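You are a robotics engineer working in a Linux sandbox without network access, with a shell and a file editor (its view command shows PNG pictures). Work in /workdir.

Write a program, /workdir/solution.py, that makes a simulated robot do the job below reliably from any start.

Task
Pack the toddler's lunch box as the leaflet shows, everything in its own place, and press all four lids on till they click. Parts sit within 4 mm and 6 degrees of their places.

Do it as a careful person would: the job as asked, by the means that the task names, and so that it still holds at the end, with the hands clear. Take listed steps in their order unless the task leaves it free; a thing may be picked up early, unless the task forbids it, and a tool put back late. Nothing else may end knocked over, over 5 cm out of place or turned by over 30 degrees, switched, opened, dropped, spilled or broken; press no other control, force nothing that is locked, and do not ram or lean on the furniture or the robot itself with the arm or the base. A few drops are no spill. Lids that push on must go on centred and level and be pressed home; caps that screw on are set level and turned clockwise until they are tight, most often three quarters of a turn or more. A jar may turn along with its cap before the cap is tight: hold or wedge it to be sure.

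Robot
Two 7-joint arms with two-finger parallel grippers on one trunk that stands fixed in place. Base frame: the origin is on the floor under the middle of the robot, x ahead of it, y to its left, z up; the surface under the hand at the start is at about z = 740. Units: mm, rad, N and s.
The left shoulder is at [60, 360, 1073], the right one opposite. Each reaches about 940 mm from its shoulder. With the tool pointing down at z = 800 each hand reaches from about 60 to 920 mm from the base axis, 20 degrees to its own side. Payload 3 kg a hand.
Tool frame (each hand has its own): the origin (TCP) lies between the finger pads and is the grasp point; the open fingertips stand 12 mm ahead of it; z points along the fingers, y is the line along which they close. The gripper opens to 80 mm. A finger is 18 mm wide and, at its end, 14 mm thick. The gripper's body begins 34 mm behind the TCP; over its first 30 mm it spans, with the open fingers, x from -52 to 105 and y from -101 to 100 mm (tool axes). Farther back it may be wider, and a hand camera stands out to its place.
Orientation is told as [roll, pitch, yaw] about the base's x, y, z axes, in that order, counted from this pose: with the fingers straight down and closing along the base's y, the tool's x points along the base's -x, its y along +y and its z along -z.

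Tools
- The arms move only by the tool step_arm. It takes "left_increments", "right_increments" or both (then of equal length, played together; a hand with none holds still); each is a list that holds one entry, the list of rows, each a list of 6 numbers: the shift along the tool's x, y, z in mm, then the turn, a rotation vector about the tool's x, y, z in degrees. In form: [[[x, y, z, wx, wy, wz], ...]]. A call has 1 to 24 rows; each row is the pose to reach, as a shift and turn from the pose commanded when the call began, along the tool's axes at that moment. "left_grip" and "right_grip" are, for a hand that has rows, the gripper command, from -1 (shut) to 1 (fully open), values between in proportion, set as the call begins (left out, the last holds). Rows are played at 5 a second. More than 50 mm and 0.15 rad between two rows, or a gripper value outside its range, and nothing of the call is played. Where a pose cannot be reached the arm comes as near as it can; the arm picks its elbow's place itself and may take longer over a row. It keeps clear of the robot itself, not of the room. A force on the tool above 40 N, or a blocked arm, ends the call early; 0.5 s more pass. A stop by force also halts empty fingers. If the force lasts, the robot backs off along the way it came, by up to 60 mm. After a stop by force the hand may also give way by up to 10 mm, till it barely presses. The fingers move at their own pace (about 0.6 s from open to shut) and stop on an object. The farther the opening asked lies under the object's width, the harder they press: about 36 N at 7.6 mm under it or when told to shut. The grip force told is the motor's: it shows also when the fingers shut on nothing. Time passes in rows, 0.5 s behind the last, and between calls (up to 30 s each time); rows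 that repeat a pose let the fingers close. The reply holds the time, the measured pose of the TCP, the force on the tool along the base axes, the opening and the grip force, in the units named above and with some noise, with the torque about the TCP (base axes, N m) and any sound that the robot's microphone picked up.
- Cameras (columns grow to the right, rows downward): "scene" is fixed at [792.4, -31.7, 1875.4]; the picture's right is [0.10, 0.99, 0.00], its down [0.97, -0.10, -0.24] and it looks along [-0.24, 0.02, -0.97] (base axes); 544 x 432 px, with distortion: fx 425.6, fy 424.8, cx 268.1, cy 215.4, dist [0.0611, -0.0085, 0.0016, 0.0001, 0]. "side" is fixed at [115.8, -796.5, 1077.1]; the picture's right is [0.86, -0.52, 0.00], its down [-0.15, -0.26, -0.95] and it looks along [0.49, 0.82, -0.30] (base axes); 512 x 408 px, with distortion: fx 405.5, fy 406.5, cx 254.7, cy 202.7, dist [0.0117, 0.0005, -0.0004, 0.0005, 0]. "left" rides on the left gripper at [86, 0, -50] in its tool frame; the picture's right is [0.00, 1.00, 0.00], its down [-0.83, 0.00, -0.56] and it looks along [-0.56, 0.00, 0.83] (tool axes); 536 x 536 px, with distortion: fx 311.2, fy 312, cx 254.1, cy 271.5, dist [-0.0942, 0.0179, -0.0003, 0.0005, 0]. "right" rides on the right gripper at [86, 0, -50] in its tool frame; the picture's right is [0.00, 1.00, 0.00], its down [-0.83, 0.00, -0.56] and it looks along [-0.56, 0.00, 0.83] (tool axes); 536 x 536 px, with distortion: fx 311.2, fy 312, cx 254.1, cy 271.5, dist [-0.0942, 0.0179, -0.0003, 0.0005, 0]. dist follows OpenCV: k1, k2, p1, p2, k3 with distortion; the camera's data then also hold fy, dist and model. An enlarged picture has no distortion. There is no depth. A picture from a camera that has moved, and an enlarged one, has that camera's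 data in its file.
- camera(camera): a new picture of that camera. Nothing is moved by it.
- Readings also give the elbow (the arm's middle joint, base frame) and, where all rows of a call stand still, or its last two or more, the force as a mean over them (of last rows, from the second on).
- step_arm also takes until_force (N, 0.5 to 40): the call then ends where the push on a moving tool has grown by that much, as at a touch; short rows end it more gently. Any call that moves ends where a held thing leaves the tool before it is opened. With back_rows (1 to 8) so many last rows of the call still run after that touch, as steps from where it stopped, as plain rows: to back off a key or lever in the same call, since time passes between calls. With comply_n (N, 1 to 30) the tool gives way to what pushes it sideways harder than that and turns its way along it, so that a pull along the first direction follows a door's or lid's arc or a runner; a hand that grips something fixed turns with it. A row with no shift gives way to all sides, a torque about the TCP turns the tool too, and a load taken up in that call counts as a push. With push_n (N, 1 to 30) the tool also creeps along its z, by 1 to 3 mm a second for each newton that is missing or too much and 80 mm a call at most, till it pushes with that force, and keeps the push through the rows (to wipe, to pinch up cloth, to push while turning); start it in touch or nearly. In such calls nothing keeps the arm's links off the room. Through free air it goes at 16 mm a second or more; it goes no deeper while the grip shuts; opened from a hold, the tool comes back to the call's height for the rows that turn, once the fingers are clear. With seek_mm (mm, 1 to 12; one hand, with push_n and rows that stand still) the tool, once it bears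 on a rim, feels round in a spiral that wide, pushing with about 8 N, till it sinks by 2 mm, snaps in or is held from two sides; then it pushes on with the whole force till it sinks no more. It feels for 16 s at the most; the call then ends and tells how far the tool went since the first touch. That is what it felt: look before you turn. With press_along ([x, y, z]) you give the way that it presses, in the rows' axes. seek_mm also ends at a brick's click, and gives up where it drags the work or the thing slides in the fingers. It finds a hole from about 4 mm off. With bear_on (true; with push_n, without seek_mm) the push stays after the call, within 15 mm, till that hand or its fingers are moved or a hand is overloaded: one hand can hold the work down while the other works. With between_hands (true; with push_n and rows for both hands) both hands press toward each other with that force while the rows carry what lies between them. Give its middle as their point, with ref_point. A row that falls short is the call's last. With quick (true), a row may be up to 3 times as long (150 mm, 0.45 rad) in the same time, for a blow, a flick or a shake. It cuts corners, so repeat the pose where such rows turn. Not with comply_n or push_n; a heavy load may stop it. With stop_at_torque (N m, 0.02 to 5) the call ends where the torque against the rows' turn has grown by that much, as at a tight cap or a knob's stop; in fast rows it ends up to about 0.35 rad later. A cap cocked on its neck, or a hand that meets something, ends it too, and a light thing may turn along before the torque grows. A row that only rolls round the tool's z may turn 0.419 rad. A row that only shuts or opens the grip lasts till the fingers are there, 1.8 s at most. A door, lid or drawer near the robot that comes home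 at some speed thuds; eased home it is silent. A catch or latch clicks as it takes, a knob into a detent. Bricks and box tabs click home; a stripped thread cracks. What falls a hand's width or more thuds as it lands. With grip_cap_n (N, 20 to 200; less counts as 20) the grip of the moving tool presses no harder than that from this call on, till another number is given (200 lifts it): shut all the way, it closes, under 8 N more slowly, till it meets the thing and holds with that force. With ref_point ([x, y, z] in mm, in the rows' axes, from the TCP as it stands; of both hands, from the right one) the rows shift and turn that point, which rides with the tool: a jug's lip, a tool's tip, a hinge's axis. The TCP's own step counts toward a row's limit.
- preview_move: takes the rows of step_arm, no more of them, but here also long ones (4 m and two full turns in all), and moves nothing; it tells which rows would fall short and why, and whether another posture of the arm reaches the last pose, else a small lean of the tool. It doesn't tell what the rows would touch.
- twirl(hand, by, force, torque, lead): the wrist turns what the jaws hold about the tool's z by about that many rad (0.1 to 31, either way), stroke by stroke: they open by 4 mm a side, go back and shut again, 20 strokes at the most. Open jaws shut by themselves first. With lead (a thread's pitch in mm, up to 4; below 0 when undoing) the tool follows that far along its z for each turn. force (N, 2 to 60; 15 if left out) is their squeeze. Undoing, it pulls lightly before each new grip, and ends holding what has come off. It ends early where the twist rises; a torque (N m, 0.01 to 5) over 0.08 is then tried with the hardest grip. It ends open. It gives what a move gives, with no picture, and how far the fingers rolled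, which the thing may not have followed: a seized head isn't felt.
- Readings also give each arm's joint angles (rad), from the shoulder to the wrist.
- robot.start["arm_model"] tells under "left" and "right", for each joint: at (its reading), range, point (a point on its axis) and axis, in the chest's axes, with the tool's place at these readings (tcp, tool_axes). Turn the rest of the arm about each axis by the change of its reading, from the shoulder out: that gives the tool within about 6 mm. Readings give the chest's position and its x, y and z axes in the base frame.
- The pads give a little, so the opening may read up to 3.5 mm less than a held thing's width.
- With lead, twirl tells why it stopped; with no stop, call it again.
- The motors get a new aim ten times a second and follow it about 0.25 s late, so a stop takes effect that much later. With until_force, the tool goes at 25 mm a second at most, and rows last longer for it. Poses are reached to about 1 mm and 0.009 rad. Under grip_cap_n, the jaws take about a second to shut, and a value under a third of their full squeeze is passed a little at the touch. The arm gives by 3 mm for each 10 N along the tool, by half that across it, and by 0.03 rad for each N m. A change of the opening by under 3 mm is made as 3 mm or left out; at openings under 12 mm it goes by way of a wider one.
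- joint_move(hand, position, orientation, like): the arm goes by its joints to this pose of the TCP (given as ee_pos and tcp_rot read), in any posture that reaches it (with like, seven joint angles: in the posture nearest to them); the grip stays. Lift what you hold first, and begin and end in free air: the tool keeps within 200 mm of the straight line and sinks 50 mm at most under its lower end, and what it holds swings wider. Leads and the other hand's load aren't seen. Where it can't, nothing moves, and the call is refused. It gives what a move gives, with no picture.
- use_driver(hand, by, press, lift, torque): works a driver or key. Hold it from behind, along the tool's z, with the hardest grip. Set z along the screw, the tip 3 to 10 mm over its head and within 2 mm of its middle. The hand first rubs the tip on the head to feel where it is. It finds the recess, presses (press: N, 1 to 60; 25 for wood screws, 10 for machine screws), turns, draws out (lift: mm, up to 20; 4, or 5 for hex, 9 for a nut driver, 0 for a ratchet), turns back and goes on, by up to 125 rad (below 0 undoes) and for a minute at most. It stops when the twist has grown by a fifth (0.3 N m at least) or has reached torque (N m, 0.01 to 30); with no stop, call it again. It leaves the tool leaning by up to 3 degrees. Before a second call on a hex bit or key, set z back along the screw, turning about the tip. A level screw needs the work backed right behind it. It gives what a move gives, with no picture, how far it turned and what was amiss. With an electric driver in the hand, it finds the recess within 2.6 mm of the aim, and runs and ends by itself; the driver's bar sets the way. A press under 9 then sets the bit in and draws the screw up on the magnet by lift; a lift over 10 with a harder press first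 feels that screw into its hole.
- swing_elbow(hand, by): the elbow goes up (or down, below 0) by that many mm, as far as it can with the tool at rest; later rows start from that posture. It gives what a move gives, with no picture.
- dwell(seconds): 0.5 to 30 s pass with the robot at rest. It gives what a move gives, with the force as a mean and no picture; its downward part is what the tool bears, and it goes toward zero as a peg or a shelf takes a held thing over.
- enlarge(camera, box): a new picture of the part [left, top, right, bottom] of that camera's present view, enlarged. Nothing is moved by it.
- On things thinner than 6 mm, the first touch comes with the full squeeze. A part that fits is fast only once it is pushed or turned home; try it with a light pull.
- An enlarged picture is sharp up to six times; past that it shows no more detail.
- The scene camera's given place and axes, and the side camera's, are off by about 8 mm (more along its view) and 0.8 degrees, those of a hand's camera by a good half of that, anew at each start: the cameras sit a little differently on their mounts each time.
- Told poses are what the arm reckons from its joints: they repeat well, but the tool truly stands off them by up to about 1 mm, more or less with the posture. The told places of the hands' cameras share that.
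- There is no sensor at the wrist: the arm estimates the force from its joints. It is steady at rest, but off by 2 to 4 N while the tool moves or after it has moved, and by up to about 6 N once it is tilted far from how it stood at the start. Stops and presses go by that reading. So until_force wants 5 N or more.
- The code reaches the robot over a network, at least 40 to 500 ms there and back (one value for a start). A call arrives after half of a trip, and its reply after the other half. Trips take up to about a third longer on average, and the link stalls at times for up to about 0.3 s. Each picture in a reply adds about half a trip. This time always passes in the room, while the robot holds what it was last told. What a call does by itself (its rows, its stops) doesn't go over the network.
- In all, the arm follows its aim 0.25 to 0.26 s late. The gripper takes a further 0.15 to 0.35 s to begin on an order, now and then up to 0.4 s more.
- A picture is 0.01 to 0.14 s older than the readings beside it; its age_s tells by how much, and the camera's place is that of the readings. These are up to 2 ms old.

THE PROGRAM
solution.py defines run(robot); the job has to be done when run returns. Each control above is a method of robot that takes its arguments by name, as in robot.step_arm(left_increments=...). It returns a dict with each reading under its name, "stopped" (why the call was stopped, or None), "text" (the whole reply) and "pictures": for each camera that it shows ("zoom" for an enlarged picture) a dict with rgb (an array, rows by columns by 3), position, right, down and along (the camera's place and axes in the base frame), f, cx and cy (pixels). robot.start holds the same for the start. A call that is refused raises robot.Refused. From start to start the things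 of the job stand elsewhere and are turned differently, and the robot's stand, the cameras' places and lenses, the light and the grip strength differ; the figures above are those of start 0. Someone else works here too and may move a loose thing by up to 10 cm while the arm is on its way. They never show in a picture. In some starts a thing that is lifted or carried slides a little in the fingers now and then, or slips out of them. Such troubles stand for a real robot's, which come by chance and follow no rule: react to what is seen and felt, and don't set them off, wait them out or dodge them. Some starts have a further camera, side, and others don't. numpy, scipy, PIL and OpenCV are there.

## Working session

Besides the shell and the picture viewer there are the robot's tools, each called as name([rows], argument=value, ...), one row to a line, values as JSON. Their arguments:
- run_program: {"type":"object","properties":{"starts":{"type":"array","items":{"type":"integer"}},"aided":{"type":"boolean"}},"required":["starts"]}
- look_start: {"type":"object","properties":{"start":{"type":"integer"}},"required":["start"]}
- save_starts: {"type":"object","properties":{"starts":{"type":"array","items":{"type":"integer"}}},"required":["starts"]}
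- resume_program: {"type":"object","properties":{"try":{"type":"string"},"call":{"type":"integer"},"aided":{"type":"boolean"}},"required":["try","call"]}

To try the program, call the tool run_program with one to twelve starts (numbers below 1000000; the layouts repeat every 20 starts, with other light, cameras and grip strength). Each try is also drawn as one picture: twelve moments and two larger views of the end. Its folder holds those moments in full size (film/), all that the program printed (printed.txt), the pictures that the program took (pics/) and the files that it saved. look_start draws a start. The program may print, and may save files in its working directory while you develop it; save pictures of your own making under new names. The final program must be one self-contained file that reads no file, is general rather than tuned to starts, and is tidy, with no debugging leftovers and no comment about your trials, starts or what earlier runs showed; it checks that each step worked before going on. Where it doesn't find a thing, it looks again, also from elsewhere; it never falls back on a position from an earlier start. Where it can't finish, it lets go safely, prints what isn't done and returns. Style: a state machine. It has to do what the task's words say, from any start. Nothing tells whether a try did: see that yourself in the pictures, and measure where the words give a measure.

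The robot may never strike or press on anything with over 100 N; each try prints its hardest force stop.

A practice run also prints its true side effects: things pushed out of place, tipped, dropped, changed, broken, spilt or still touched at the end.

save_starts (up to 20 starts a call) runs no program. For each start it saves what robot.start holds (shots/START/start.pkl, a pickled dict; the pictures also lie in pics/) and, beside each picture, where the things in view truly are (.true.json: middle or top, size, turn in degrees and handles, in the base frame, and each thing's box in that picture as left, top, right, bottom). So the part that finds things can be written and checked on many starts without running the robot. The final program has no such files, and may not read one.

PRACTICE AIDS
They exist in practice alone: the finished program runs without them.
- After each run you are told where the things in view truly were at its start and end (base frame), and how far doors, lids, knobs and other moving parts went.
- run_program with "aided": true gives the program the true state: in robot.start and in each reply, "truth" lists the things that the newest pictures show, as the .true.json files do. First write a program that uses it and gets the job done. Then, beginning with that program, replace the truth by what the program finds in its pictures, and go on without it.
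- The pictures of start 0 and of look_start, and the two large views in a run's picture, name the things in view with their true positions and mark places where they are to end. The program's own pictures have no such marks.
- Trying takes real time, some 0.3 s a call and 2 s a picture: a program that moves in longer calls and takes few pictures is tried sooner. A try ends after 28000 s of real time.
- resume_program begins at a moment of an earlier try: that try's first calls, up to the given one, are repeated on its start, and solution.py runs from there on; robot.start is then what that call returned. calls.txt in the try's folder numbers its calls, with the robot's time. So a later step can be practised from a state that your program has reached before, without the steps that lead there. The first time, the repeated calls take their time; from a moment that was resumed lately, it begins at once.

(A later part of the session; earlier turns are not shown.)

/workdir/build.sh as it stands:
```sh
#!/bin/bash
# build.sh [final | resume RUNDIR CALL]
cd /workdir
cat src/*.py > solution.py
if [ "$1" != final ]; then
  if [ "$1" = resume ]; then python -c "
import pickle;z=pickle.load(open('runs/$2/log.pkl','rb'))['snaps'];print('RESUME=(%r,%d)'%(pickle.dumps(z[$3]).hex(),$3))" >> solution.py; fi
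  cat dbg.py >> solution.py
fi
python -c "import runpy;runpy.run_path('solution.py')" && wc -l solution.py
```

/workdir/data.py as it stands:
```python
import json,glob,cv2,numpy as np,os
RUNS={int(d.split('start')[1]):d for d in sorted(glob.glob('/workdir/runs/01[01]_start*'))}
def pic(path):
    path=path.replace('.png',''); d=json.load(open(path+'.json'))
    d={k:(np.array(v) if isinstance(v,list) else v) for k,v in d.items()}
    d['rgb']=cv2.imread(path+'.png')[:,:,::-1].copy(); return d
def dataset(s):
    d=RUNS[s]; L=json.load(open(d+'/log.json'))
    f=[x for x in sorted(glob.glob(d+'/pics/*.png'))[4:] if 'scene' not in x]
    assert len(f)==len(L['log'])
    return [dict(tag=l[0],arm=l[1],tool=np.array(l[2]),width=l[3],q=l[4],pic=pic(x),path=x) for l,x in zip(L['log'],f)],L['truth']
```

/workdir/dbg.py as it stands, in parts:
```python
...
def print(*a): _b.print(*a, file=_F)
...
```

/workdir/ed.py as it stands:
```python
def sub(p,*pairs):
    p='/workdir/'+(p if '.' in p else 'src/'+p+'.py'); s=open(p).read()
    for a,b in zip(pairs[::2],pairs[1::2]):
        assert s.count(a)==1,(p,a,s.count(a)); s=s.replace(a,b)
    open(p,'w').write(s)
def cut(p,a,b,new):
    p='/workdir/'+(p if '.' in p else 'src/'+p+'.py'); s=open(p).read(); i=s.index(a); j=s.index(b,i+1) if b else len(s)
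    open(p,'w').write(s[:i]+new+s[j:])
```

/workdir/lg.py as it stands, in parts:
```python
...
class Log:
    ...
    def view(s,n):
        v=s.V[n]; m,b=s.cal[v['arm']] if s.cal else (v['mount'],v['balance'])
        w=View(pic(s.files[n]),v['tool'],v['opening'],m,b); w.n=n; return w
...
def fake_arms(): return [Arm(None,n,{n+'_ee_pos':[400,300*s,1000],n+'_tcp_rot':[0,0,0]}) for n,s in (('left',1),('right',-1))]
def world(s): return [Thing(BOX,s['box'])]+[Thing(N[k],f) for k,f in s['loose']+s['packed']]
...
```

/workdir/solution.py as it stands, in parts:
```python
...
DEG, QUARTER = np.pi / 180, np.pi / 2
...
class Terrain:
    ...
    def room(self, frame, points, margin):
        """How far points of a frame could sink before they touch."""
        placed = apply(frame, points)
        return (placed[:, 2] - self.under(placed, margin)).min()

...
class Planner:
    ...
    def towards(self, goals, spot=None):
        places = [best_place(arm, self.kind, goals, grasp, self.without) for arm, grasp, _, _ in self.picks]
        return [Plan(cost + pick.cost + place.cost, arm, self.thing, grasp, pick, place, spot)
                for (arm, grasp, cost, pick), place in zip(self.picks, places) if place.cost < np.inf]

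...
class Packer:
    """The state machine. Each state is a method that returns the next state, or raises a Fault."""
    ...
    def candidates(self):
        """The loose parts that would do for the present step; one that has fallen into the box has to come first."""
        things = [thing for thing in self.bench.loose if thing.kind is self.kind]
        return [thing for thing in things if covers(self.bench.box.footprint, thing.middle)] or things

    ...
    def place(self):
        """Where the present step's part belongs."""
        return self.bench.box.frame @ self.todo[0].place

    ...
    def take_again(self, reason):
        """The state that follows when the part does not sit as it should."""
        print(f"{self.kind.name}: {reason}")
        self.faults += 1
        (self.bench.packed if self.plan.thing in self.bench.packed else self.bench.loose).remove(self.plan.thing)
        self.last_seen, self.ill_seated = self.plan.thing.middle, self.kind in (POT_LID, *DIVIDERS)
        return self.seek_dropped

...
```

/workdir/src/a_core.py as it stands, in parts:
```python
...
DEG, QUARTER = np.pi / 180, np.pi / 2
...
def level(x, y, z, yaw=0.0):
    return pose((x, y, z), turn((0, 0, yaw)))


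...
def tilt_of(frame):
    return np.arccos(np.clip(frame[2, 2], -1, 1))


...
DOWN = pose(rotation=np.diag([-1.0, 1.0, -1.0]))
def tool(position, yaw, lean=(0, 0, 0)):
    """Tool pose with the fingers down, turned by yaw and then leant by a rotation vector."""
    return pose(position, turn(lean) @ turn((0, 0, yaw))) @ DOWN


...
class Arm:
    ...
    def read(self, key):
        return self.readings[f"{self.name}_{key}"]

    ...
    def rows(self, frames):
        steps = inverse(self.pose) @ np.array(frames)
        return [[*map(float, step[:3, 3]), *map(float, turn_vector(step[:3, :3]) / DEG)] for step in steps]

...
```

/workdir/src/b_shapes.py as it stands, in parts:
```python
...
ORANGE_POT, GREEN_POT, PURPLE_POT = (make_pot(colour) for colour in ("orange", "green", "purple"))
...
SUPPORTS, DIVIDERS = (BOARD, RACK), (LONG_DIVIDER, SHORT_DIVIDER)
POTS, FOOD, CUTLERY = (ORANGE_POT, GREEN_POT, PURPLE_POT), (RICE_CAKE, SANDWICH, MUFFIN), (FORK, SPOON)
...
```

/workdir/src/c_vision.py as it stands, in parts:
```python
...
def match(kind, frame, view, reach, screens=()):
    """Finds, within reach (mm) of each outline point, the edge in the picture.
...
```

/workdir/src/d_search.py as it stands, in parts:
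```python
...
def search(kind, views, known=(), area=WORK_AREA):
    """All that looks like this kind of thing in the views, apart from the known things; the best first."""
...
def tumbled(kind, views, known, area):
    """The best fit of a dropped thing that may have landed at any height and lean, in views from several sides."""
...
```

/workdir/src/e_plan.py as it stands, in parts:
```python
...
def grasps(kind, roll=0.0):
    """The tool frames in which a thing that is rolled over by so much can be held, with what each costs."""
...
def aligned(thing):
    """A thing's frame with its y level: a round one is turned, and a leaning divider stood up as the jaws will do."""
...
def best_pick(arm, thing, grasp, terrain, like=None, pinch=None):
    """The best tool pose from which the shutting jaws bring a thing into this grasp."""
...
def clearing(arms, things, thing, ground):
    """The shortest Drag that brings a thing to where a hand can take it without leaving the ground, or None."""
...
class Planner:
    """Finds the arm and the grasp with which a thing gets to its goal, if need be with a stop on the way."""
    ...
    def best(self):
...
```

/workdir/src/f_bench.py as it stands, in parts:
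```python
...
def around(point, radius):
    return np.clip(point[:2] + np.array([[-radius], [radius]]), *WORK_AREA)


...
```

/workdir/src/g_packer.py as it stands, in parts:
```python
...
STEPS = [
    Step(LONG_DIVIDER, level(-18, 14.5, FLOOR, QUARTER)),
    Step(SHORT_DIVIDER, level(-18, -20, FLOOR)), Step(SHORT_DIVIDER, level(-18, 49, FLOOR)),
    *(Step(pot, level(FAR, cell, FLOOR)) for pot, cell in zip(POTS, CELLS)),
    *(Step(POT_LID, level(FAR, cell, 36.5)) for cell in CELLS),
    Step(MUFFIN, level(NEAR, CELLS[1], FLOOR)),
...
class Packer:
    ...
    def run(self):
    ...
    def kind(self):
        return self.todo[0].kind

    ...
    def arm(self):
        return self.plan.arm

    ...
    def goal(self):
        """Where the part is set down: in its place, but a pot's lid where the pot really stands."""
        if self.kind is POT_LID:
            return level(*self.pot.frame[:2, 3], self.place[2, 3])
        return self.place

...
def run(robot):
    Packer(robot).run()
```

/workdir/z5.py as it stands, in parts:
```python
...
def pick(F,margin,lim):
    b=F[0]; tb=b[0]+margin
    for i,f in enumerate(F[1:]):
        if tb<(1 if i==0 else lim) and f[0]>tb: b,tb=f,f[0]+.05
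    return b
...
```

```bash
cd /workdir && cat > /tmp/e.py <<'E'
from ed import sub
sub('c_vision','''    @property
    def roll(self):''','''    @property
    def toppled(self):
        """Whether it is a round thing on its side."""
        return not self.kind.symmetry and tilt_of(self.frame) > 35 * DEG

    @property
    def roll(self):''')
sub('c_vision','''        if not self.kind.symmetry and tilt_of(self.frame) > 35 * DEG:
            return self.frame
        axis''','''        if self.toppled:
            return self.frame
        axis''')
sub('e_plan','''        if not self.kind.symmetry and tilt_of(self.thing.frame) > 45 * DEG:''','''        if self.thing.toppled:''')
sub('e_plan','''    elif long:
        yaws, asides = (90, 270), (0, -4, 4)
''','''    elif long:
        yaws, asides = (90, 270), (0, -4, 4)
    elif thing.toppled:     # between the fingertips, it does not roll away
        top = level(*top[:2, 3], top[2, 3] - 2, np.arctan2(start[1, 2], start[0, 2]))
        opening, axes, yaws = 14, [top[:3, 1], -top[:3, 1]], (0, 180)
''')
sub('e_plan','''    return any(best_pick(arm, thing, grasp, terrain).cost < 25 for arm in arms for grasp, _ in grasps(thing.kind, thing.roll)
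               if tilt_of(thing.straightened @ grasp @ DOWN) < lean)''','''    frame = aligned(thing) if thing.toppled else thing.straightened
    return any(best_pick(arm, thing, grasp, terrain).cost < 25 for arm in arms for grasp, _ in grasps(thing.kind, thing.roll)
               if tilt_of(frame @ grasp @ DOWN) < lean)''')
sub('e_plan','''    slides = thing.roll and tilt_of(foot) < 12 * DEG if kind in DIVIDERS else kind not in POTS and tilt_of(foot) < 5 * DEG
''','''    slides = (thing.roll and tilt_of(foot) < 12 * DEG if kind in DIVIDERS
              else tilt_of(foot) > 80 * DEG if kind in POTS else tilt_of(foot) < 5 * DEG)
''')
E
python /tmp/e.py; cat > q9.py <<'E'
from lg import *
L=Log('078_start387'); s=L.snaps[122]; W=world(s); arms=fake_arms()
V=[L.view(m) for m,v in L.V.items() if v['state']=='seek_dropped' and m<=122]
t=tumbled(ORANGE_POT,V,W,around(np.array([633,-131.]),130)); W.append(t)
ground=cv2.convexHull(np.vstack([x.footprint for x in W]))
d=clearing(arms,W,t,ground); print(d.arm.name,d.goal[:3,3]-t.frame[:3,3],d.start,t.frame[:3,2],d.opening)
t.frame=d.goal
p=Planner(arms,W,t,s['box']@STEPS[3].place).best(); print(p.arm.name,p.cost,tilt_of(p.pick.tool@DOWN)/DEG,p.spot)
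E
python q9.py; cat runs/078_start387/calls.txt | sed -n 105,124p | cut -c1-150; cat hk_seek.txt
```

```text
left [-39.   -9.1   0. ] [[  -0.9    0.5    0.   632.6]
 [   0.5    0.9    0.  -131. ]
 [   0.     0.    -1.   798.2]
 [   0.     0.     0.     1. ]] [-0.9  0.5  0.1] 14
right 84.30527951891489 39.020440143886496 [[   1.    0.    0.  620.]
 [   0.    1.    0. -160.]
 [   0.    0.    1.  740.]
 [   0.    0.    0.    1.]]
105 225.3 s step_arm
106 227.1 s step_arm
107 229.4 s step_arm
108 231.8 s step_arm
109 232.9 s dwell
110 234.0 s dwell
111 235.1 s dwell
112 236.2 s dwell
113 237.3 s dwell
114 238.4 s dwell
115 239.5 s dwell
116 240.5 s dwell
117 244.8 s step_arm
118 244.9 s camera
119 248.9 s step_arm
120 249.1 s camera
121 253.1 s step_arm
122 253.2 s camera
123 260.4 s step_arm
124 261.2 s step_arm
HOOK='''
P.last_seen=np.array(SEEN,float); P.faults=1; P.todo=P.todo[:1]
'''
```

```bash
cd /workdir && ./build.sh && echo "ONLY=6" >> solution.py && sed 's/^DROP=.*/DROP={3:(0.3,0.9),2:(0.3,0.9),1:(0.3,0.9)}/' hk_box.txt >> solution.py
```

```text
2399 solution.py
```

run_program(starts=[600,601,602,603,604,605,606,607], aided=true)

```text
start 600: the program ran to its end; ended at 685 s after 309 calls; force stops 0; side effects: none; picture: runs/079_start600/film.png
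truly, at the start (base frame, mm): lunch box middle [645.0, 50.0, 768.0], turned -90.0 degrees; long divider middle [792.0, 332.0, 764.0], turned -90.0 degrees; short divider middle [720.0, 332.0, 764.0], turned -90.0 degrees; short divider middle [756.0, 332.0, 764.0], turned -90.0 degrees; purple snack pot middle [623.0, -436.0, 759.0], turned -27.0 degrees; green snack pot middle [502.0, -125.0, 759.0], turned -134.0 degrees; orange snack pot middle [596.0, -131.0, 759.0], turned 84.0 degrees; sandwich square middle [634.0, 326.0, 761.0], turned 79.0 degrees; rice cake middle [474.0, 323.0, 748.0], turned 3.0 degrees; sandwich square middle [820.0, 151.0, 751.0], turned -89.0 degrees; rice cake middle [937.0, 374.0, 748.0], turned -171.0 degrees; mini muffin middle [637.0, 507.0, 765.0], turned 100.0 degrees; ice pack middle [828.0, 42.0, 763.0], turned 57.0 degrees; chunky spoon middle [485.0, 190.0, 748.0], turned -11.0 degrees; chunky fork middle [498.0, 59.0, 748.0], turned 54.0 degrees; snack pot lid middle [518.0, -432.0, 745.0], turned -78.0 degrees
truly, at the end (base frame, mm): lunch box middle [646.0, 51.0, 768.0], turned -90.0 degrees; long divider middle [629.0, 66.0, 762.0], turned -90.0 degrees; short divider middle [629.0, 31.0, 762.0], turned 0.0 degrees; short divider middle [629.0, 100.0, 762.0], turned 0.0 degrees; purple snack pot middle [623.0, -436.0, 759.0], turned -27.0 degrees; green snack pot middle [589.0, -11.0, 768.0], turned -116.0 degrees; orange snack pot middle [662.0, -4.0, 763.0], turned 19.0 degrees; sandwich square middle [634.0, 326.0, 761.0], turned 79.0 degrees; rice cake middle [474.0, 323.0, 748.0], turned 3.0 degrees; sandwich square middle [820.0, 151.0, 751.0], turned -89.0 degrees; rice cake middle [937.0, 374.0, 748.0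], turned -171.0 degrees; mini muffin middle [637.0, 507.0, 765.0], turned 100.0 degrees; ice pack middle [828.0, 42.0, 763.0], turned 57.0 degrees; chunky spoon middle [485.0, 190.0, 748.0], turned -11.0 degrees; chunky fork middle [498.0, 59.0, 748.0], turned 54.0 degrees; snack pot lid middle [518.0, -432.0, 745.0], turned -78.0 degrees

start 601: the program ran to its end; ended at 723 s after 350 calls; force stops 0; side effects: none; picture: runs/079_start601/film.png
truly, at the start (base frame, mm): lunch box middle [695.0, -50.0, 768.0], turned -90.0 degrees; long divider middle [867.0, 199.0, 764.0], turned -106.0 degrees; short divider middle [798.0, 219.0, 764.0], turned -106.0 degrees; short divider middle [832.0, 209.0, 764.0], turned -106.0 degrees; purple snack pot middle [539.0, -540.0, 759.0], turned -179.0 degrees; green snack pot middle [835.0, -196.0, 759.0], turned 104.0 degrees; orange snack pot middle [663.0, -268.0, 759.0], turned 121.0 degrees; sandwich square middle [712.0, 427.0, 751.0], turned 60.0 degrees; rice cake middle [565.0, 125.0, 758.0], turned 150.0 degrees; sandwich square middle [589.0, 379.0, 758.0], turned -144.0 degrees; rice cake middle [578.0, 242.0, 758.0], turned -120.0 degrees; mini muffin middle [655.0, 239.0, 770.0], turned -88.0 degrees; ice pack middle [855.0, 24.0, 763.0], turned 176.0 degrees; chunky spoon middle [538.0, 13.0, 748.0], turned 91.0 degrees; chunky fork middle [543.0, -129.0, 748.0], turned 132.0 degrees; snack pot lid middle [546.0, -259.0, 745.0], turned -91.0 degrees
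truly, at the end (base frame, mm): lunch box middle [697.0, -51.0, 768.0], turned -90.0 degrees; long divider middle [679.0, -37.0, 762.0], turned -90.0 degrees; short divider middle [678.0, -71.0, 762.0], turned 0.0 degrees; short divider middle [679.0, -2.0, 762.0], turned 0.0 degrees; purple snack pot middle [646.0, -94.0, 768.0], turned -175.0 degrees; green snack pot middle [713.0, -36.0, 763.0], turned -142.0 degrees; orange snack pot middle [712.0, -107.0, 763.0], turned -14.0 degrees; sandwich square middle [712.0, 427.0, 751.0], turned 60.0 degrees; rice cake middle [565.0, 125.0, 758.0], turned 150.0 degrees; sandwich square middle [589.0, 379.0, 758.0], turned -144.0 degrees; rice cake middle [578.0, 242.0, 758.0], turned -120.0 degrees; mini muffin middle [655.0, 239.0, 770.0], turned -88.0 degrees; ice pack middle [855.0, 24.0, 763.0], turned 176.0 degrees; chunky spoon middle [538.0, 13.0, 748.0], turned 91.0 degrees; chunky fork middle [543.0, -129.0, 748.0], turned 132.0 degrees; snack pot lid middle [546.0, -259.0, 745.0], turned -91.0 degrees

start 602: the program ran to its end; ended at 447 s after 215 calls; force stops 0; side effects: none; picture: runs/079_start602/film.png
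truly, at the start (base frame, mm): lunch box middle [709.0, -116.0, 768.0], turned -83.0 degrees; long divider middle [796.0, 190.0, 764.0], turned -90.0 degrees; short divider middle [724.0, 190.0, 764.0], turned -90.0 degrees; short divider middle [760.0, 190.0, 764.0], turned -90.0 degrees; purple snack pot middle [581.0, -411.0, 759.0], turned 105.0 degrees; green snack pot middle [559.0, -571.0, 759.0], turned -133.0 degrees; orange snack pot middle [592.0, -299.0, 759.0], turned -82.0 degrees; sandwich square middle [632.0, 90.0, 759.0], turned 160.0 degrees; rice cake middle [437.0, 232.0, 748.0], turned -138.0 degrees; sandwich square middle [657.0, 365.0, 757.0], turned -98.0 degrees; rice cake middle [873.0, 170.0, 748.0], turned -147.0 degrees; mini muffin middle [530.0, 170.0, 770.0], turned -127.0 degrees; ice pack middle [782.0, 63.0, 763.0], turned 179.0 degrees; chunky spoon middle [527.0, -114.0, 748.0], turned 139.0 degrees; chunky fork middle [507.0, -206.0, 748.0], turned 16.0 degrees; snack pot lid middle [496.0, -288.0, 745.0], turned 75.0 degrees
truly, at the end (base frame, mm): lunch box middle [709.0, -115.0, 768.0], turned -83.0 degrees; long divider middle [690.0, -103.0, 762.0], turned -83.0 degrees; short divider middle [694.0, -136.0, 762.0], turned 7.0 degrees; short divider middle [686.0, -69.0, 762.0], turned 7.0 degrees; purple snack pot middle [581.0, -411.0, 759.0], turned 105.0 degrees; green snack pot middle [666.0, -166.0, 763.0], turned 109.0 degrees; orange snack pot middle [731.0, -167.0, 763.0], turned -74.0 degrees; sandwich square middle [632.0, 90.0, 759.0], turned 160.0 degrees; rice cake middle [437.0, 232.0, 748.0], turned -138.0 degrees; sandwich square middle [657.0, 365.0, 757.0], turned -98.0 degrees; rice cake middle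 [873.0, 170.0, 748.0], turned -147.0 degrees; mini muffin middle [530.0, 170.0, 770.0], turned -127.0 degrees; ice pack middle [782.0, 63.0, 763.0], turned 179.0 degrees; chunky spoon middle [527.0, -114.0, 748.0], turned 139.0 degrees; chunky fork middle [507.0, -206.0, 748.0], turned 16.0 degrees; snack pot lid middle [496.0, -288.0, 745.0], turned 75.0 degrees

start 603: the program ran to its end; ended at 670 s after 290 calls; force stops 0; side effects: none; picture: runs/079_start603/film.png
truly, at the start (base frame, mm): lunch box middle [645.0, -50.0, 768.0], turned -90.0 degrees; long divider middle [845.0, 220.0, 764.0], turned -89.0 degrees; short divider middle [773.0, 218.0, 764.0], turned -89.0 degrees; short divider middle [809.0, 219.0, 764.0], turned -89.0 degrees; purple snack pot middle [508.0, -258.0, 759.0], turned -78.0 degrees; green snack pot middle [560.0, -378.0, 759.0], turned -61.0 degrees; orange snack pot middle [597.0, -272.0, 759.0], turned -96.0 degrees; sandwich square middle [605.0, 449.0, 751.0], turned 128.0 degrees; rice cake middle [490.0, 172.0, 754.0], turned 69.0 degrees; sandwich square middle [488.0, 99.0, 756.0], turned -172.0 degrees; rice cake middle [593.0, 257.0, 758.0], turned 103.0 degrees; mini muffin middle [472.0, 272.0, 762.0], turned 46.0 degrees; ice pack middle [825.0, 58.0, 763.0], turned -2.0 degrees; chunky spoon middle [482.0, -19.0, 748.0], turned -40.0 degrees; chunky fork middle [513.0, -134.0, 748.0], turned -85.0 degrees; snack pot lid middle [818.0, -101.0, 745.0], turned -143.0 degrees
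truly, at the end (base frame, mm): lunch box middle [646.0, -50.0, 768.0], turned -90.0 degrees; long divider middle [628.0, -36.0, 762.0], turned -90.0 degrees; short divider middle [628.0, -70.0, 762.0], turned 0.0 degrees; short divider middle [628.0, -1.0, 762.0], turned 0.0 degrees; purple snack pot middle [508.0, -258.0, 759.0], turned -78.0 degrees; green snack pot middle [584.0, -100.0, 768.0], turned -73.0 degrees; orange snack pot middle [662.0, -104.0, 763.0], turned -91.0 degrees; sandwich square middle [605.0, 449.0, 751.0], turned 128.0 degrees; rice cake middle [490.0, 172.0, 754.0], turned 69.0 degrees; sandwich square middle [488.0, 99.0, 756.0], turned -172.0 degrees; rice cake middle [593.0, 257.0, 758.0], turned 103.0 degrees; mini muffin middle [472.0, 272.0, 762.0], turned 46.0 degrees; ice pack middle [825.0, 58.0, 763.0], turned -2.0 degrees; chunky spoon middle [482.0, -19.0, 748.0], turned -40.0 degrees; chunky fork middle [513.0, -134.0, 748.0], turned -85.0 degrees; snack pot lid middle [818.0, -101.0, 745.0], turned -143.0 degrees

start 604: the program ran to its end; ended at 513 s after 270 calls; force stops 0; side effects: none; picture: runs/079_start604/film.png
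truly, at the start (base frame, mm): lunch box middle [644.0, 8.0, 768.0], turned -94.0 degrees; long divider middle [791.0, 270.0, 764.0], turned -93.0 degrees; short divider middle [719.0, 274.0, 764.0], turned -93.0 degrees; short divider middle [755.0, 272.0, 764.0], turned -93.0 degrees; purple snack pot middle [604.0, -299.0, 759.0], turned 125.0 degrees; green snack pot middle [614.0, -403.0, 759.0], turned -75.0 degrees; orange snack pot middle [573.0, -189.0, 759.0], turned 66.0 degrees; sandwich square middle [497.0, 367.0, 760.0], turned -69.0 degrees; rice cake middle [596.0, 237.0, 758.0], turned -46.0 degrees; sandwich square middle [481.0, 250.0, 756.0], turned -66.0 degrees; rice cake middle [688.0, 456.0, 748.0], turned -180.0 degrees; mini muffin middle [895.0, 303.0, 760.0], turned 145.0 degrees; ice pack middle [830.0, 33.0, 763.0], turned -66.0 degrees; chunky spoon middle [466.0, 90.0, 748.0], turned -95.0 degrees; chunky fork middle [504.0, -35.0, 748.0], turned -82.0 degrees; snack pot lid middle [480.0, -172.0, 745.0], turned 180.0 degrees
truly, at the end (base frame, mm): lunch box middle [644.0, 8.0, 768.0], turned -94.0 degrees; long divider middle [628.0, 23.0, 762.0], turned -94.0 degrees; short divider middle [625.0, -11.0, 762.0], turned -4.0 degrees; short divider middle [630.0, 58.0, 762.0], turned 176.0 degrees; purple snack pot middle [667.0, 89.0, 763.0], turned -173.0 degrees; green snack pot middle [661.0, 20.0, 763.0], turned -89.0 degrees; orange snack pot middle [655.0, -47.0, 763.0], turned 61.0 degrees; sandwich square middle [497.0, 367.0, 760.0], turned -69.0 degrees; rice cake middle [596.0, 237.0, 758.0], turned -46.0 degrees; sandwich square middle [481.0, 250.0, 756.0], turned -66.0 degrees; rice cake middle [688.0, 456.0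, 748.0], turned -180.0 degrees; mini muffin middle [895.0, 303.0, 760.0], turned 145.0 degrees; ice pack middle [830.0, 33.0, 763.0], turned -66.0 degrees; chunky spoon middle [466.0, 90.0, 748.0], turned -95.0 degrees; chunky fork middle [504.0, -35.0, 748.0], turned -82.0 degrees; snack pot lid middle [480.0, -172.0, 745.0], turned 180.0 degrees

start 605: the program ran to its end; ended at 497 s after 240 calls; force stops 0; side effects: none; picture: runs/079_start605/film.png
truly, at the start (base frame, mm): lunch box middle [645.0, 0.0, 768.0], turned -90.0 degrees; long divider middle [802.0, 223.0, 764.0], turned -87.0 degrees; short divider middle [730.0, 220.0, 764.0], turned -87.0 degrees; short divider middle [766.0, 221.0, 764.0], turned -87.0 degrees; purple snack pot middle [639.0, -207.0, 759.0], turned -45.0 degrees; green snack pot middle [570.0, -376.0, 759.0], turned -4.0 degrees; orange snack pot middle [560.0, -285.0, 759.0], turned -171.0 degrees; sandwich square middle [866.0, 372.0, 751.0], turned -168.0 degrees; rice cake middle [629.0, 423.0, 753.0], turned -22.0 degrees; sandwich square middle [469.0, 189.0, 751.0], turned -28.0 degrees; rice cake middle [476.0, 313.0, 748.0], turned -77.0 degrees; mini muffin middle [598.0, 520.0, 760.0], turned -150.0 degrees; ice pack middle [816.0, -33.0, 763.0], turned -142.0 degrees; chunky spoon middle [484.0, 64.0, 748.0], turned -111.0 degrees; chunky fork middle [491.0, -49.0, 748.0], turned -142.0 degrees; snack pot lid middle [553.0, -179.0, 745.0], turned 166.0 degrees
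truly, at the end (base frame, mm): lunch box middle [648.0, -1.0, 768.0], turned -90.0 degrees; long divider middle [630.0, 15.0, 762.0], turned -90.0 degrees; short divider middle [630.0, -21.0, 762.0], turned 1.0 degrees; short divider middle [630.0, 48.0, 762.0], turned 0.0 degrees; purple snack pot middle [662.0, 83.0, 763.0], turned -56.0 degrees; green snack pot middle [663.0, 14.0, 763.0], turned 62.0 degrees; orange snack pot middle [663.0, -55.0, 763.0], turned -166.0 degrees; sandwich square middle [866.0, 372.0, 751.0], turned -168.0 degrees; rice cake middle [629.0, 423.0, 753.0], turned -22.0 degrees; sandwich square middle [469.0, 189.0, 751.0], turned -28.0 degrees; rice cake middle [476.0, 313.0, 748.0], turned -77.0 degrees; mini muffin middle [598.0, 520.0, 760.0], turned -150.0 degrees; ice pack middle [816.0, -33.0, 763.0], turned -142.0 degrees; chunky spoon middle [484.0, 64.0, 748.0], turned -111.0 degrees; chunky fork middle [491.0, -49.0, 748.0], turned -142.0 degrees; snack pot lid middle [553.0, -179.0, 745.0], turned 166.0 degrees

start 606: the program ran to its end; ended at 532 s after 269 calls; force stops 0; side effects: none; picture: runs/079_start606/film.png
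truly, at the start (base frame, mm): lunch box middle [684.0, 46.0, 768.0], turned -90.0 degrees; long divider middle [839.0, 342.0, 764.0], turned -88.0 degrees; short divider middle [767.0, 340.0, 764.0], turned -88.0 degrees; short divider middle [803.0, 341.0, 764.0], turned -88.0 degrees; purple snack pot middle [641.0, -229.0, 759.0], turned -92.0 degrees; green snack pot middle [645.0, -339.0, 759.0], turned 130.0 degrees; orange snack pot middle [717.0, -123.0, 759.0], turned -83.0 degrees; sandwich square middle [641.0, 541.0, 751.0], turned 122.0 degrees; rice cake middle [564.0, 285.0, 758.0], turned 170.0 degrees; sandwich square middle [789.0, 211.0, 751.0], turned 97.0 degrees; rice cake middle [853.0, 78.0, 748.0], turned 104.0 degrees; mini muffin middle [670.0, 187.0, 763.0], turned 171.0 degrees; ice pack middle [847.0, -35.0, 763.0], turned -140.0 degrees; chunky spoon middle [529.0, 155.0, 748.0], turned -38.0 degrees; chunky fork middle [552.0, -28.0, 748.0], turned -106.0 degrees; snack pot lid middle [642.0, -127.0, 745.0], turned -86.0 degrees
truly, at the end (base frame, mm): lunch box middle [684.0, 46.0, 768.0], turned -90.0 degrees; long divider middle [666.0, 61.0, 762.0], turned -90.0 degrees; short divider middle [666.0, 26.0, 762.0], turned 0.0 degrees; short divider middle [667.0, 95.0, 762.0], turned 0.0 degrees; purple snack pot middle [698.0, 130.0, 763.0], turned -3.0 degrees; green snack pot middle [700.0, 60.0, 763.0], turned 139.0 degrees; orange snack pot middle [698.0, -11.0, 763.0], turned 102.0 degrees; sandwich square middle [641.0, 541.0, 751.0], turned 122.0 degrees; rice cake middle [564.0, 285.0, 758.0], turned 170.0 degrees; sandwich square middle [789.0, 211.0, 751.0], turned 97.0 degrees; rice cake middle [853.0, 78.0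, 748.0], turned 104.0 degrees; mini muffin middle [670.0, 187.0, 763.0], turned 171.0 degrees; ice pack middle [847.0, -35.0, 763.0], turned -140.0 degrees; chunky spoon middle [529.0, 155.0, 748.0], turned -38.0 degrees; chunky fork middle [552.0, -28.0, 748.0], turned -106.0 degrees; snack pot lid middle [642.0, -127.0, 745.0], turned -86.0 degrees

start 607: the program ran to its end; ended at 608 s after 290 calls; force stops 0; side effects: none; picture: runs/079_start607/film.png
truly, at the start (base frame, mm): lunch box middle [702.0, 32.0, 768.0], turned -87.0 degrees; long divider middle [844.0, 327.0, 764.0], turned -88.0 degrees; short divider middle [772.0, 325.0, 764.0], turned -88.0 degrees; short divider middle [808.0, 326.0, 764.0], turned -88.0 degrees; purple snack pot middle [549.0, -348.0, 759.0], turned -64.0 degrees; green snack pot middle [641.0, -328.0, 759.0], turned -177.0 degrees; orange snack pot middle [650.0, -139.0, 759.0], turned 4.0 degrees; sandwich square middle [518.0, 327.0, 751.0], turned -157.0 degrees; rice cake middle [611.0, 262.0, 758.0], turned -9.0 degrees; sandwich square middle [564.0, 513.0, 751.0], turned -101.0 degrees; rice cake middle [792.0, 491.0, 748.0], turned -72.0 degrees; mini muffin middle [933.0, 300.0, 760.0], turned -94.0 degrees; ice pack middle [853.0, 29.0, 763.0], turned -114.0 degrees; chunky spoon middle [545.0, 108.0, 748.0], turned 119.0 degrees; chunky fork middle [519.0, -43.0, 748.0], turned 109.0 degrees; snack pot lid middle [537.0, -146.0, 745.0], turned 97.0 degrees
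truly, at the end (base frame, mm): lunch box middle [703.0, 32.0, 768.0], turned -88.0 degrees; long divider middle [685.0, 46.0, 762.0], turned -87.0 degrees; short divider middle [687.0, 12.0, 762.0], turned 3.0 degrees; short divider middle [683.0, 80.0, 762.0], turned 3.0 degrees; purple snack pot middle [549.0, -348.0, 759.0], turned -64.0 degrees; green snack pot middle [641.0, -328.0, 759.0], turned -177.0 degrees; orange snack pot middle [656.0, -19.0, 763.0], turned -5.0 degrees; sandwich square middle [518.0, 327.0, 751.0], turned -157.0 degrees; rice cake middle [611.0, 262.0, 758.0], turned -9.0 degrees; sandwich square middle [564.0, 513.0, 751.0], turned -101.0 degrees; rice cake middle [792.0, 491.0, 748.0], turned -72.0 degrees; mini muffin middle [933.0, 300.0, 760.0], turned -94.0 degrees; ice pack middle [853.0, 29.0, 763.0], turned -114.0 degrees; chunky spoon middle [545.0, 108.0, 748.0], turned 119.0 degrees; chunky fork middle [519.0, -43.0, 748.0], turned 109.0 degrees; snack pot lid middle [537.0, -146.0, 745.0], turned 97.0 degrees
```

```bash
cd /workdir && for s in 600 601 602 603 604 605 606 607; do echo == $s; grep -v "^    \(calib\|follow\|load_in\|measure\|relocate\|close_in\|grasp\|lower\| #\)" runs/079_start$s/dbg.txt | sed -n '/FIND orange/,$p' | grep -v "^RECOVER\|^FIND" | uniq | head -22 | cut -c1-170; done
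```

```text
== 600
  plan right c10 at[ 597.  -129.9  758.9] pick t0 c0 o69 l0.0 g(0,p0) place z793 fall10  
orange pot: emulated drop 0.66 at [655.7 -13.7 854.7]
  SEEK [(array([ 616.8, -114.7,  763.9]), 's0.83', True, 'err[ 0.8  1.3 -0.1] y0.0 t86/87')] find
  plan right c80 at[ 616.8 -114.7  763.9] pick t46 c22 o69 l0.0 g(-5,p40) place z779 fall0 VIA [ 580. -340.  740.] 
  plan right c10 at[ 580.6 -340.1  759.9] pick t0 c0 o69 l0.0 g(0,p0) place z793 fall10  
    CHECK off[ 0.5 -0.8  0. ] TRUE-err[-0.5  0.5  0. ] y0.0 t0/0
  plan right c10 at[ 502.7 -124.2  758.7] pick t0 c0 o69 l0.0 g(0,p0) place z793 fall10  
green pot: emulated drop 0.83 at [661.6  66.7 855.4]
  SEEK [(array([590.2,  -9.9, 767.4]), 's0.58', True, 'err[ 1.2  1.1 -0.6] y0.0 t88/87')] find
green pot: there is none that a hand can take
Not done: green pot, purple pot
END #309 t685 cpu62
== 601
  plan right c10 at[ 663.4 -268.5  758.8] pick t0 c0 o69 l0.0 g(0,p0) place z793 fall10  
orange pot: emulated drop 0.86 at [ 711.  -106.7  855.2]
  SEEK [(array([ 708.7, -103.3,  763. ]), 's0.64', True, 'err[-3.3  6.7  0. ] y0.0 t0/0')] check
    CHECK off[-0.8 -4.5  0. ] TRUE-err[0.5 4.5 0. ] y0.0 t0/0
  NUDGE check
    CHECK off[-0.5 -1.2  0. ] TRUE-err[0.5 1.5 0. ] y0.0 t0/0
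  plan right c12 at[ 833.3 -196.4  758.8] pick t0 c2 o69 l0.0 g(0,p0) place z793 fall10  
green pot: it is not under the hand
  plan right c13 at[ 835.1 -196.2  758.9] pick t0 c3 o69 l0.0 g(0,p0) place z793 fall10  
  plan right c41 at[ 873.8 -160.4  758.9] pick t16 c6 o69 l0.0 g(-2,p16) place z795 fall12  
green pot: emulated drop 0.83 at [712.3 -39.2 858. ]
  SEEK [(array([759. , -87.9, 797.9]), 's0.95', True, 'err[-0.   0.1  0.9] y0.0 t60/58')] find
  plan left c49 at[759.  -87.9 797.9] pick t44 c15 o69 l0.0 g(-2,p16) place z795 fall12  
    CHECK off[-0.1  0.3  0. ] TRUE-err[-0.5 -0.5  0. ] y0.0 t0/0
  plan right c10 at[ 538.7 -539.7  759. ] pick t0 c0 o69 l0.0 g(0,p0) place z793 fall10  
purple pot: emulated drop 0.73 at [676.8 -82.4 855.4]
  SEEK [(array([645.8, -94.6, 767.2]), 's0.69', True, 'err[-0.2 -0.6 -0.8] y0.0 t87/87')] find
purple pot: there is none that a hand can take
Not done: purple pot
END #350 t723 cpu72
== 602
  plan right c10 at[ 590.8 -299.   759.1] pick t0 c0 o69 l0.0 g(0,p0) place z793 fall10  
orange pot: emulated drop 0.50 at [ 676.9 -217.3  856.1]
  SEEK [(array([ 624.7, -271.1,  758.6]), 's0.79', np.False_, 'err[-0.3 -0.1 -0.4] y0.0 t0/0')] find
  plan right c10 at[ 624.7 -271.1  758.6] pick t0 c0 o69 l0.0 g(0,p0) place z793 fall10  
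    CHECK off[-0.3  0.3  0. ] TRUE-err[ 0.  -0.2  0. ] y0.0 t0/0
  plan right c10 at[ 557.8 -570.4  758.9] pick t0 c0 o69 l0.0 g(0,p0) place z793 fall10  
green pot: emulated drop 0.81 at [ 706.8 -143.7  855. ]
  SEEK [(array([ 671. , -163.9,  776.2]), 's0.44', True, 'err[ 5.   2.1 13.2] y0.0 t51/180')] find
  plan right c69 at[ 671.  -163.9  776.2] pick t3 c10 o69 l1.6 g(6,p48) place z778 fall0 VIA [480.  20. 740.] 
green pot: it is not under the hand
  plan right c69 at[ 670.3 -164.5  776.2] pick t3 c10 o69 l1.6 g(6,p48) place z778 fall0 VIA [480.  20. 740.] 
green pot: it is not under the hand
  plan right c69 at[ 670.3 -164.8  776.2] pick t3 c10 o69 l1.5 g(6,p48) place z778 fall0 VIA [480.  20. 740.] 
green pot: it is not under the hand
  plan right c69 at[ 670.3 -164.7  776.3] pick t3 c9 o69 l1.5 g(6,p48) place z778 fall0 VIA [480.  20. 740.] 
green pot: it is not under the hand
  plan right c69 at[ 670.2 -164.7  776.3] pick t3 c9 o69 l1.5 g(6,p48) place z778 fall0 VIA [480.  20. 740.] 
green pot: it is not under the hand
  plan right c69 at[ 670.1 -164.5  776.3] pick t3 c9 o69 l1.5 g(6,p48) place z778 fall0 VIA [480.  20. 740.] 
green pot: it is not under the hand
  plan right c69 at[ 670.1 -164.9  776.3] pick t3 c9 o69 l1.5 g(6,p48) place z778 fall0 VIA [480.  20. 740.] 
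green pot: it is not under the hand
== 603
  plan right c10 at[ 597.1 -272.3  759.1] pick t0 c0 o69 l0.0 g(0,p0) place z793 fall10  
orange pot: emulated drop 0.63 at [ 647.4 -140.3  856. ]
  SEEK [(array([ 623.1, -206.4,  758.7]), 's0.80', np.False_, 'err[ 0.1 -0.4 -0.3] y0.0 t0/0')] find
  plan right c10 at[ 623.1 -206.4  758.7] pick t0 c0 o69 l0.0 g(0,p0) place z793 fall10  
    CHECK off[0.6 0.6 0. ] TRUE-err[-0.5 -0.5  0. ] y0.0 t0/0
  plan right c10 at[ 559.5 -378.6  759. ] pick t0 c0 o69 l0.0 g(0,p0) place z793 fall10  
green pot: emulated drop 0.85 at [657.7 -47.  855.8]
  SEEK [(array([ 583.6, -100.7,  767. ]), 's0.48', True, 'err[-0.4 -0.7 -1. ] y0.0 t89/87')] find
green pot: there is none that a hand can take
Not done: green pot, purple pot
END #290 t670 cpu59
== 604
  plan right c10 at[ 572.2 -190.   759.3] pick t0 c0 o69 l0.0 g(0,p0) place z793 fall10  
orange pot: emulated drop 0.64 at [643.4 -68.7 854.9]
  SEEK [(array([ 603.8, -141.6,  759. ]), 's0.86', np.False_, 'err[-0.2 -0.6 -0. ] y0.0 t0/0')] find
  plan right c10 at[ 603.8 -141.6  759. ] pick t0 c0 o69 l0.0 g(0,p0) place z793 fall10  
orange pot: it did not come up with the hand
  SEEK [(array([ 616.3, -148.2,  759.1]), 's0.93', np.False_, 'err[-0.7 -0.2  0.1] y0.0 t0/0')] find
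  plan right c10 at[ 616.3 -148.2  759.1] pick t0 c0 o69 l0.0 g(0,p0) place z793 fall10  
    CHECK off[-0.9  1.1  0. ] TRUE-err[ 0.7 -0.4  0. ] y0.0 t0/0
  plan right c10 at[ 613.6 -403.9  759.2] pick t0 c0 o69 l0.0 g(0,p0) place z793 fall10  
green pot: emulated drop 0.38 at [ 634.  -214.9  854.8]
  SEEK [(array([ 624.5, -257.7,  759.1]), 's0.91', np.False_, 'err[-0.5 -0.7  0.1] y0.0 t0/0')] find
  plan right c10 at[ 624.5 -257.7  759.1] pick t0 c0 o69 l0.0 g(0,p0) place z793 fall10  
    CHECK off[ 0.2 -0.7  0. ] TRUE-err[-0.5  1.4  0. ] y0.0 t0/0
  plan right c10 at[ 603.6 -299.4  759. ] pick t0 c0 o69 l0.0 g(0,p0) place z793 fall10  
purple pot: emulated drop 0.83 at [662.   66.  854.7]
  SEEK [(array([641.8,  -2.6, 800.7]), 's0.97', True, 'err[-0.2 -0.6 -0.3] y0.0 t6/5')] find
  plan right c12 at[641.8  -2.6 800.7] pick t6 c2 o69 l0.0 g(0,p0) place z793 fall10  
    CHECK off[ 1.3 -0.7  0. ] TRUE-err[-1.7  1.2  0. ] y0.0 t0/0
The lunch box is packed and shut.
END #270 t513 cpu51
== 605
  plan right c10 at[ 560.4 -285.4  758.9] pick t0 c0 o69 l0.0 g(0,p0) place z793 fall10  
orange pot: emulated drop 0.46 at [ 619.5 -154.1  854.9]
  SEEK [(array([ 547.3, -272.4,  758.9]), 's0.53', np.False_, 'err[ 0.3  0.6 -0.1] y0.0 t0/0')] find
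  plan right c10 at[ 547.3 -272.4  758.9] pick t0 c0 o69 l0.0 g(0,p0) place z793 fall10  
    CHECK off[-0.6  0.3  0. ] TRUE-err[ 0.5 -0.5  0. ] y0.0 t0/0
  plan right c10 at[ 571.1 -376.   758.8] pick t0 c0 o69 l0.0 g(0,p0) place z793 fall10  
green pot: emulated drop 0.81 at [653.9 -20.2 855.3]
  SEEK [(array([619.9, -91. , 797.6]), 's0.88', True, 'err[-0.1  1.   0.6] y0.0 t16/16')] find
  plan right c15 at[619.9 -91.  797.6] pick t16 c5 o69 l0.0 g(0,p0) place z793 fall10  
green pot: it did not come up with the hand
  SEEK [(array([614.8, -91.8, 797.4]), 's0.89', True, 'err[-0.2  1.2  0.4] y0.0 t15/14')] find
  plan right c14 at[614.8 -91.8 797.4] pick t15 c4 o69 l0.0 g(0,p0) place z793 fall10  
    CHECK off[ 0.4 -0.1  0. ] TRUE-err[ 0.5 -0.5  0. ] y0.0 t0/0
  plan right c10 at[ 639.7 -206.8  759.1] pick t0 c0 o69 l0.0 g(0,p0) place z793 fall10  
purple pot: emulated drop 0.33 at [647.8 -90.5 855.3]
  SEEK [(array([ 663.5, -144.6,  758.8]), 's0.93', np.False_, 'err[-0.5  0.4 -0.2] y0.0 t0/0')] find
  plan right c11 at[ 663.5 -144.6  758.8] pick t0 c1 o69 l0.0 g(0,p0) place z793 fall10  
    CHECK off[-0.8  0.   0. ] TRUE-err[ 1.5 -0.5  0. ] y0.0 t0/0
The lunch box is packed and shut.
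END #240 t497 cpu48
== 606
  plan right c10 at[ 716.5 -124.1  759. ] pick t0 c0 o69 l0.0 g(0,p0) place z793 fall10  
orange pot: emulated drop 0.70 at [699.5  -9.4 854.7]
  SEEK [] find
  plan right c10 at[ 712.1 -143.8  758.7] pick t0 c0 o69 l0.0 g(0,p0) place z793 fall10  
    CHECK off[2.  6.1 0. ] TRUE-err[-0.5 -3.5  0. ] y0.0 t0/180
  NUDGE check
    CHECK off[-1. -0.  0.] TRUE-err[1.5 2.5 0. ] y0.0 t0/180
  plan right c10 at[ 644.5 -339.7  758.7] pick t0 c0 o69 l0.0 g(0,p0) place z793 fall10  
green pot: emulated drop 0.81 at [693.8  24.4 855.2]
  SEEK [(array([676. , -45. , 798.2]), 's0.86', True, 'err[-1.  -1.   0.2] y0.0 t23/22')] find
  plan right c17 at[676.  -45.  798.2] pick t23 c7 o69 l0.0 g(0,p0) place z793 fall10  
    CHECK off[ 0.4 -0.2  0. ] TRUE-err[-0.5  0.5  0. ] y0.0 t0/0
  plan right c25 at[ 640.2 -229.9  759. ] pick t8 c2 o69 l0.0 g(-1,p8) place z794 fall11  
purple pot: emulated drop 0.66 at [685.5  46.  855.7]
  SEEK [(array([657.9, -45.8, 797.5]), 's0.74', True, 'err[-0.1 -0.8 -0.5] y0.0 t17/16')] find
  plan left c16 at[657.9 -45.8 797.5] pick t17 c6 o69 l0.0 g(0,p0) place z793 fall10  
    CHECK off[-1.4  0.8  0. ] TRUE-err[ 1.5 -0.5  0. ] y0.0 t0/0
The lunch box is packed and shut.
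END #269 t532 cpu53
== 607
  plan right c10 at[ 649.7 -139.7  759. ] pick t0 c0 o69 l0.0 g(0,p0) place z793 fall10  
orange pot: it is not under the hand
  plan right c10 at[ 649.4 -139.5  759.1] pick t0 c0 o69 l0.0 g(0,p0) place z793 fall10  
  plan right c10 at[ 607.8 -148.   758.9] pick t0 c0 o69 l0.0 g(0,p0) place z793 fall10  
orange pot: emulated drop 0.70 at [712.2 -32.1 856. ]
  SEEK [(array([657.5, -20. , 760.1]), 's0.44', True, 'err[ 1.5 -1.  -2.9] y0.0 t7/180')] find
orange pot: there is none that a hand can take
Not done: orange pot, green pot, purple pot
END #290 t608 cpu52
```

```bash
cd /workdir && cat > q10.py <<'E'
import glob,re,collections
seen=set(); rows=[]
for d in sorted(glob.glob('runs/*/dbg.txt')):
    t=open(d).read().split('\n'); run=d.split('/')[1]
    for i,l in enumerate(t):
        m=re.match(r'([a-z ]+): (it did not come up|it slipped|the \w+ hand was stopped on its way.*left the tool)',l)
        if m:
            pre=[x for x in t[max(i-4,0):i] if 'left the tool' in x]
            seek=[x for x in t[i:i+12] if 'SEEK' in x]
            key=(run.split('_')[1],m.group(1))
            if key in seen or any('emulated' in x for x in t[:i]): continue
            seen.add(key)
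            pl=[x for x in t[:i] if x.startswith('  plan')]
            at=re.search(r'at\[([^\]]*)\]',pl[-1]).group(1) if pl and 'at[' in pl[-1] else ''
            pos=re.search(r'\[([^\]]*)\]',pre[-1]).group(1) if pre else ''
            rows.append((m.group(1),run,m.group(2)[:12],at,pos,re.findall(r"array\(\[([^\]]*)\]\), 's([\d.]+)', [\w._]+, '(?:err[^t]*t(\d+/\d+))?",seek[0])[-1:] if seek else '', 'OK' if any('packed and shut' in x for x in t) else 'FAIL'))
for r in sorted(rows):
    if 'pot' in r[0] and 'lid' not in r[0]: print(*r)
print(collections.Counter((r[0],r[2]) for r in rows))
E
python q10.py
```

```text
green pot 015_start46 it did not c  645.2 -339.4  758.8  645.2 -338.8  823.8  OK
green pot 023_start60 it did not c  502.  -125.2  758.8  500.6 -125.5  821.3 [(' 509.8, -127.9,  758.9', '1.00', '0/0')] FAIL
green pot 040_start141 it did not c  835.5 -195.8  758.6  835.3 -195.6  829.8 [(' 834.4, -200.5,  758.9', '0.94', '0/0')] OK
green pot 059_start244 it did not c  614.1 -403.9  759.   614.1 -403.6  822.5 [(' 605.7, -397. ,  759. ', '0.93', '0/0')] OK
green pot 061_start269 it did not c  504.  -567.6  759.   504.1 -566.4  831.7 [(' 508.9, -573.9,  758.8', '0.96', '0/0')] OK
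green pot 062_start294 it did not c  680.8 -402.4  758.9  680.3 -402.   855.2 [(' 680.6, -399.2,  759. ', '0.98', '0/0')] OK
green pot 068_start334 it did not c  680.4 -402.4  758.8  680.  -401.4  854.7 [(' 664.3, -412. ,  758.7', '0.94', '0/0')] OK
orange pot 026_start77 it did not c  549.  -247.8  758.9  548.4 -247.6  832.5 [(' 565.4, -258.5,  758.9', '0.92', '0/0')] OK
orange pot 029_start66 it did not c  717.1 -123.8  759.1  715.7 -123.7  844.9 [(' 711.1, -119. ,  758.8', '0.98', '0/0')] OK
orange pot 029_start72 it did not c 779.  -97.9 759.1 778.2 -97.9 831.6 [('787.8, -95.9, 758.9', '1.00', '0/0')] OK
orange pot 031_start75 it did not c  760.8 -137.2  759.2  759.8 -137.2  823.6 [(' 755. , -133.5,  758.9', '1.00', '0/0')] FAIL
orange pot 037_start98 it did not c  839.6 -191.8  758.6  838.9 -192.1  835.2 [(' 850.5, -198.9,  758.9', '0.96', '0/0')] OK
orange pot 043_start132 it did not c 780.6 -99.7 758.8 779.1 -99.  823.7 [('768. , -95.1, 758.8', '1.00', '0/0')] OK
orange pot 044_start150 it did not c  571.2 -457.   759.   571.2 -456.   837.3 [(' 578. , -461.1,  758.8', '0.75', '0/0')] OK
orange pot 061_start261 it did not c  663.4 -267.5  758.7  663.2 -267.4  844.6 [(' 683.3, -282.5,  758.8', '0.91', '0/0')] OK
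orange pot 071_start338 it did not c  838.8 -193.1  759.   838.  -191.4  818.4 [(' 834.8, -185.9,  758.7', '0.96', '0/0')] OK
orange pot 077_start373 the right ha  592.5 -220.   759.  621.3 -53.6 855.  [(' 605.1, -133.7,  793.8', '0.80', '17/17')] OK
orange pot 077_start378 it did not c  838.7 -192.6  759.3  838.8 -190.9  828.3 [(' 839.6, -192.8,  758.9', '0.94', '0/0')] OK
orange pot 078_start387 it did not c  649.7 -138.8  759.   649.3 -139.6  855.2 [(' 632.7, -130.9,  762.3', '0.95', '87/87')] FAIL
purple pot 026_start77 it did not c  535.3 -344.8  759.   534.  -343.6  845.3 [(' 533.7, -343.7,  759.1', '0.95', '0/0')] OK
purple pot 055_start189 the right ha  600.2 -426.5  758.9  603.6 -174.2  854.7 [(' 614.2, -250.2,  758.8', '0.94', '0/0')] OK
purple pot 056_start193 it did not c  649.6 -535.2  758.9  648.7 -535.1  855.3 [(' 636.9, -520.3,  758.8', '0.96', '0/0')] OK
purple pot 065_start317 it did not c  534.7 -345.   759.2  533.9 -344.6  834.3 [(' 549.5, -356.2,  759.1', '0.95', '0/0')] OK
purple pot 065_start325 it did not c  640.2 -207.2  758.8  639.4 -206.1  828.7 [(' 631.1, -203.4,  758.9', '0.92', '0/0')] OK
purple pot 078_start388 it did not c  448.2 -260.5  758.9  447.4 -259.2  831.1 [(' 438.2, -256. ,  758.8', '0.97', '0/0')] OK
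purple pot 078_start389 it did not c  600.  -425.8  759.   600.8 -425.   823.9 [(' 596. , -418.7,  758.8', '0.98', '0/0')] OK
Counter({('pot lid', 'the right ha'): 14, ('orange pot', 'it did not c'): 11, ('fork', 'it did not c'): 8, ('green pot', 'it did not c'): 7, ('ice pack', 'it did not c'): 7, ('purple pot', 'it did not c'): 6, ('spoon', 'it did not c'): 6, ('rice cake', 'it slipped'): 4, ('rice cake', 'it did not c'): 4, ('muffin', 'it did not c'): 4, ('pot lid', 'it did not c'): 3, ('sandwich', 'the left han'): 3, ('sandwich', 'it did not c'): 3, ('rice cake', 'the left han'): 2, ('box lid', 'the right ha'): 2, ('long divider', 'it did not c'): 2, ('long divider', 'the left han'): 2, ('muffin', 'it slipped'): 1, ('muffin', 'the left han'): 1, ('spoon', 'the right ha'): 1, ('purple pot', 'the right ha'): 1, ('spoon', 'the left han'): 1, ('rice cake', 'the right ha'): 1, ('fork', 'the right ha'): 1, ('box lid', 'it did not c'): 1, ('fork', 'the left han'): 1, ('ice pack', 'the left han'): 1, ('orange pot', 'the right ha'): 1, ('short divider', 'it did not c'): 1})
```

```bash
cd /workdir && cat > hk_pot.txt <<'E'
PRE='''
import random
rnd=random.Random(int(P.robot.start['left_ee_pos'][0]*10))
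_choose=Packer.choose; _release=Packer.release; done=[]; laid=[]
def choose(s):
    if s.kind in POTS and s.kind not in done:
        done.append(s.kind); t=s.candidates[0]; pl=Planner(b.arms,b.things,t,s.goal)
        for _ in range(30):
            side=rnd.random()<.6
            at=(rnd.uniform(-80,40),-119-rnd.uniform(28,36)) if side else (-86-rnd.uniform(28,36),rnd.uniform(-100,20))
            yaw=(0 if side else QUARTER)+rnd.choice((0,np.pi))+rnd.uniform(-.4,.4)
            spot=b.box.frame@level(*at,0,yaw); lie=spot@t.kind.landings[1]
            if pl.without.room(lie,t.kind.points,2)<-1: continue
            ps=[p for p in pl.towards([(lie,0.)],spot) if p.place.fall<50]
            if ps:
                s.plan=min(ps,key=lambda p:p.cost); laid.append(1); print('  LAYING at',spot[:3,3],'fall',s.plan.place.fall); return s.approach
    return _choose(s)
def release(s):
    r=_release(s)
    if laid:
        laid.pop(); return s.take_again('emulated toppling')
    return r
Packer.choose=choose; Packer.release=release
'''
E
./build.sh && echo "ONLY=5" >> solution.py && cat hk_pot.txt >> solution.py
```

```text
2399 solution.py
```

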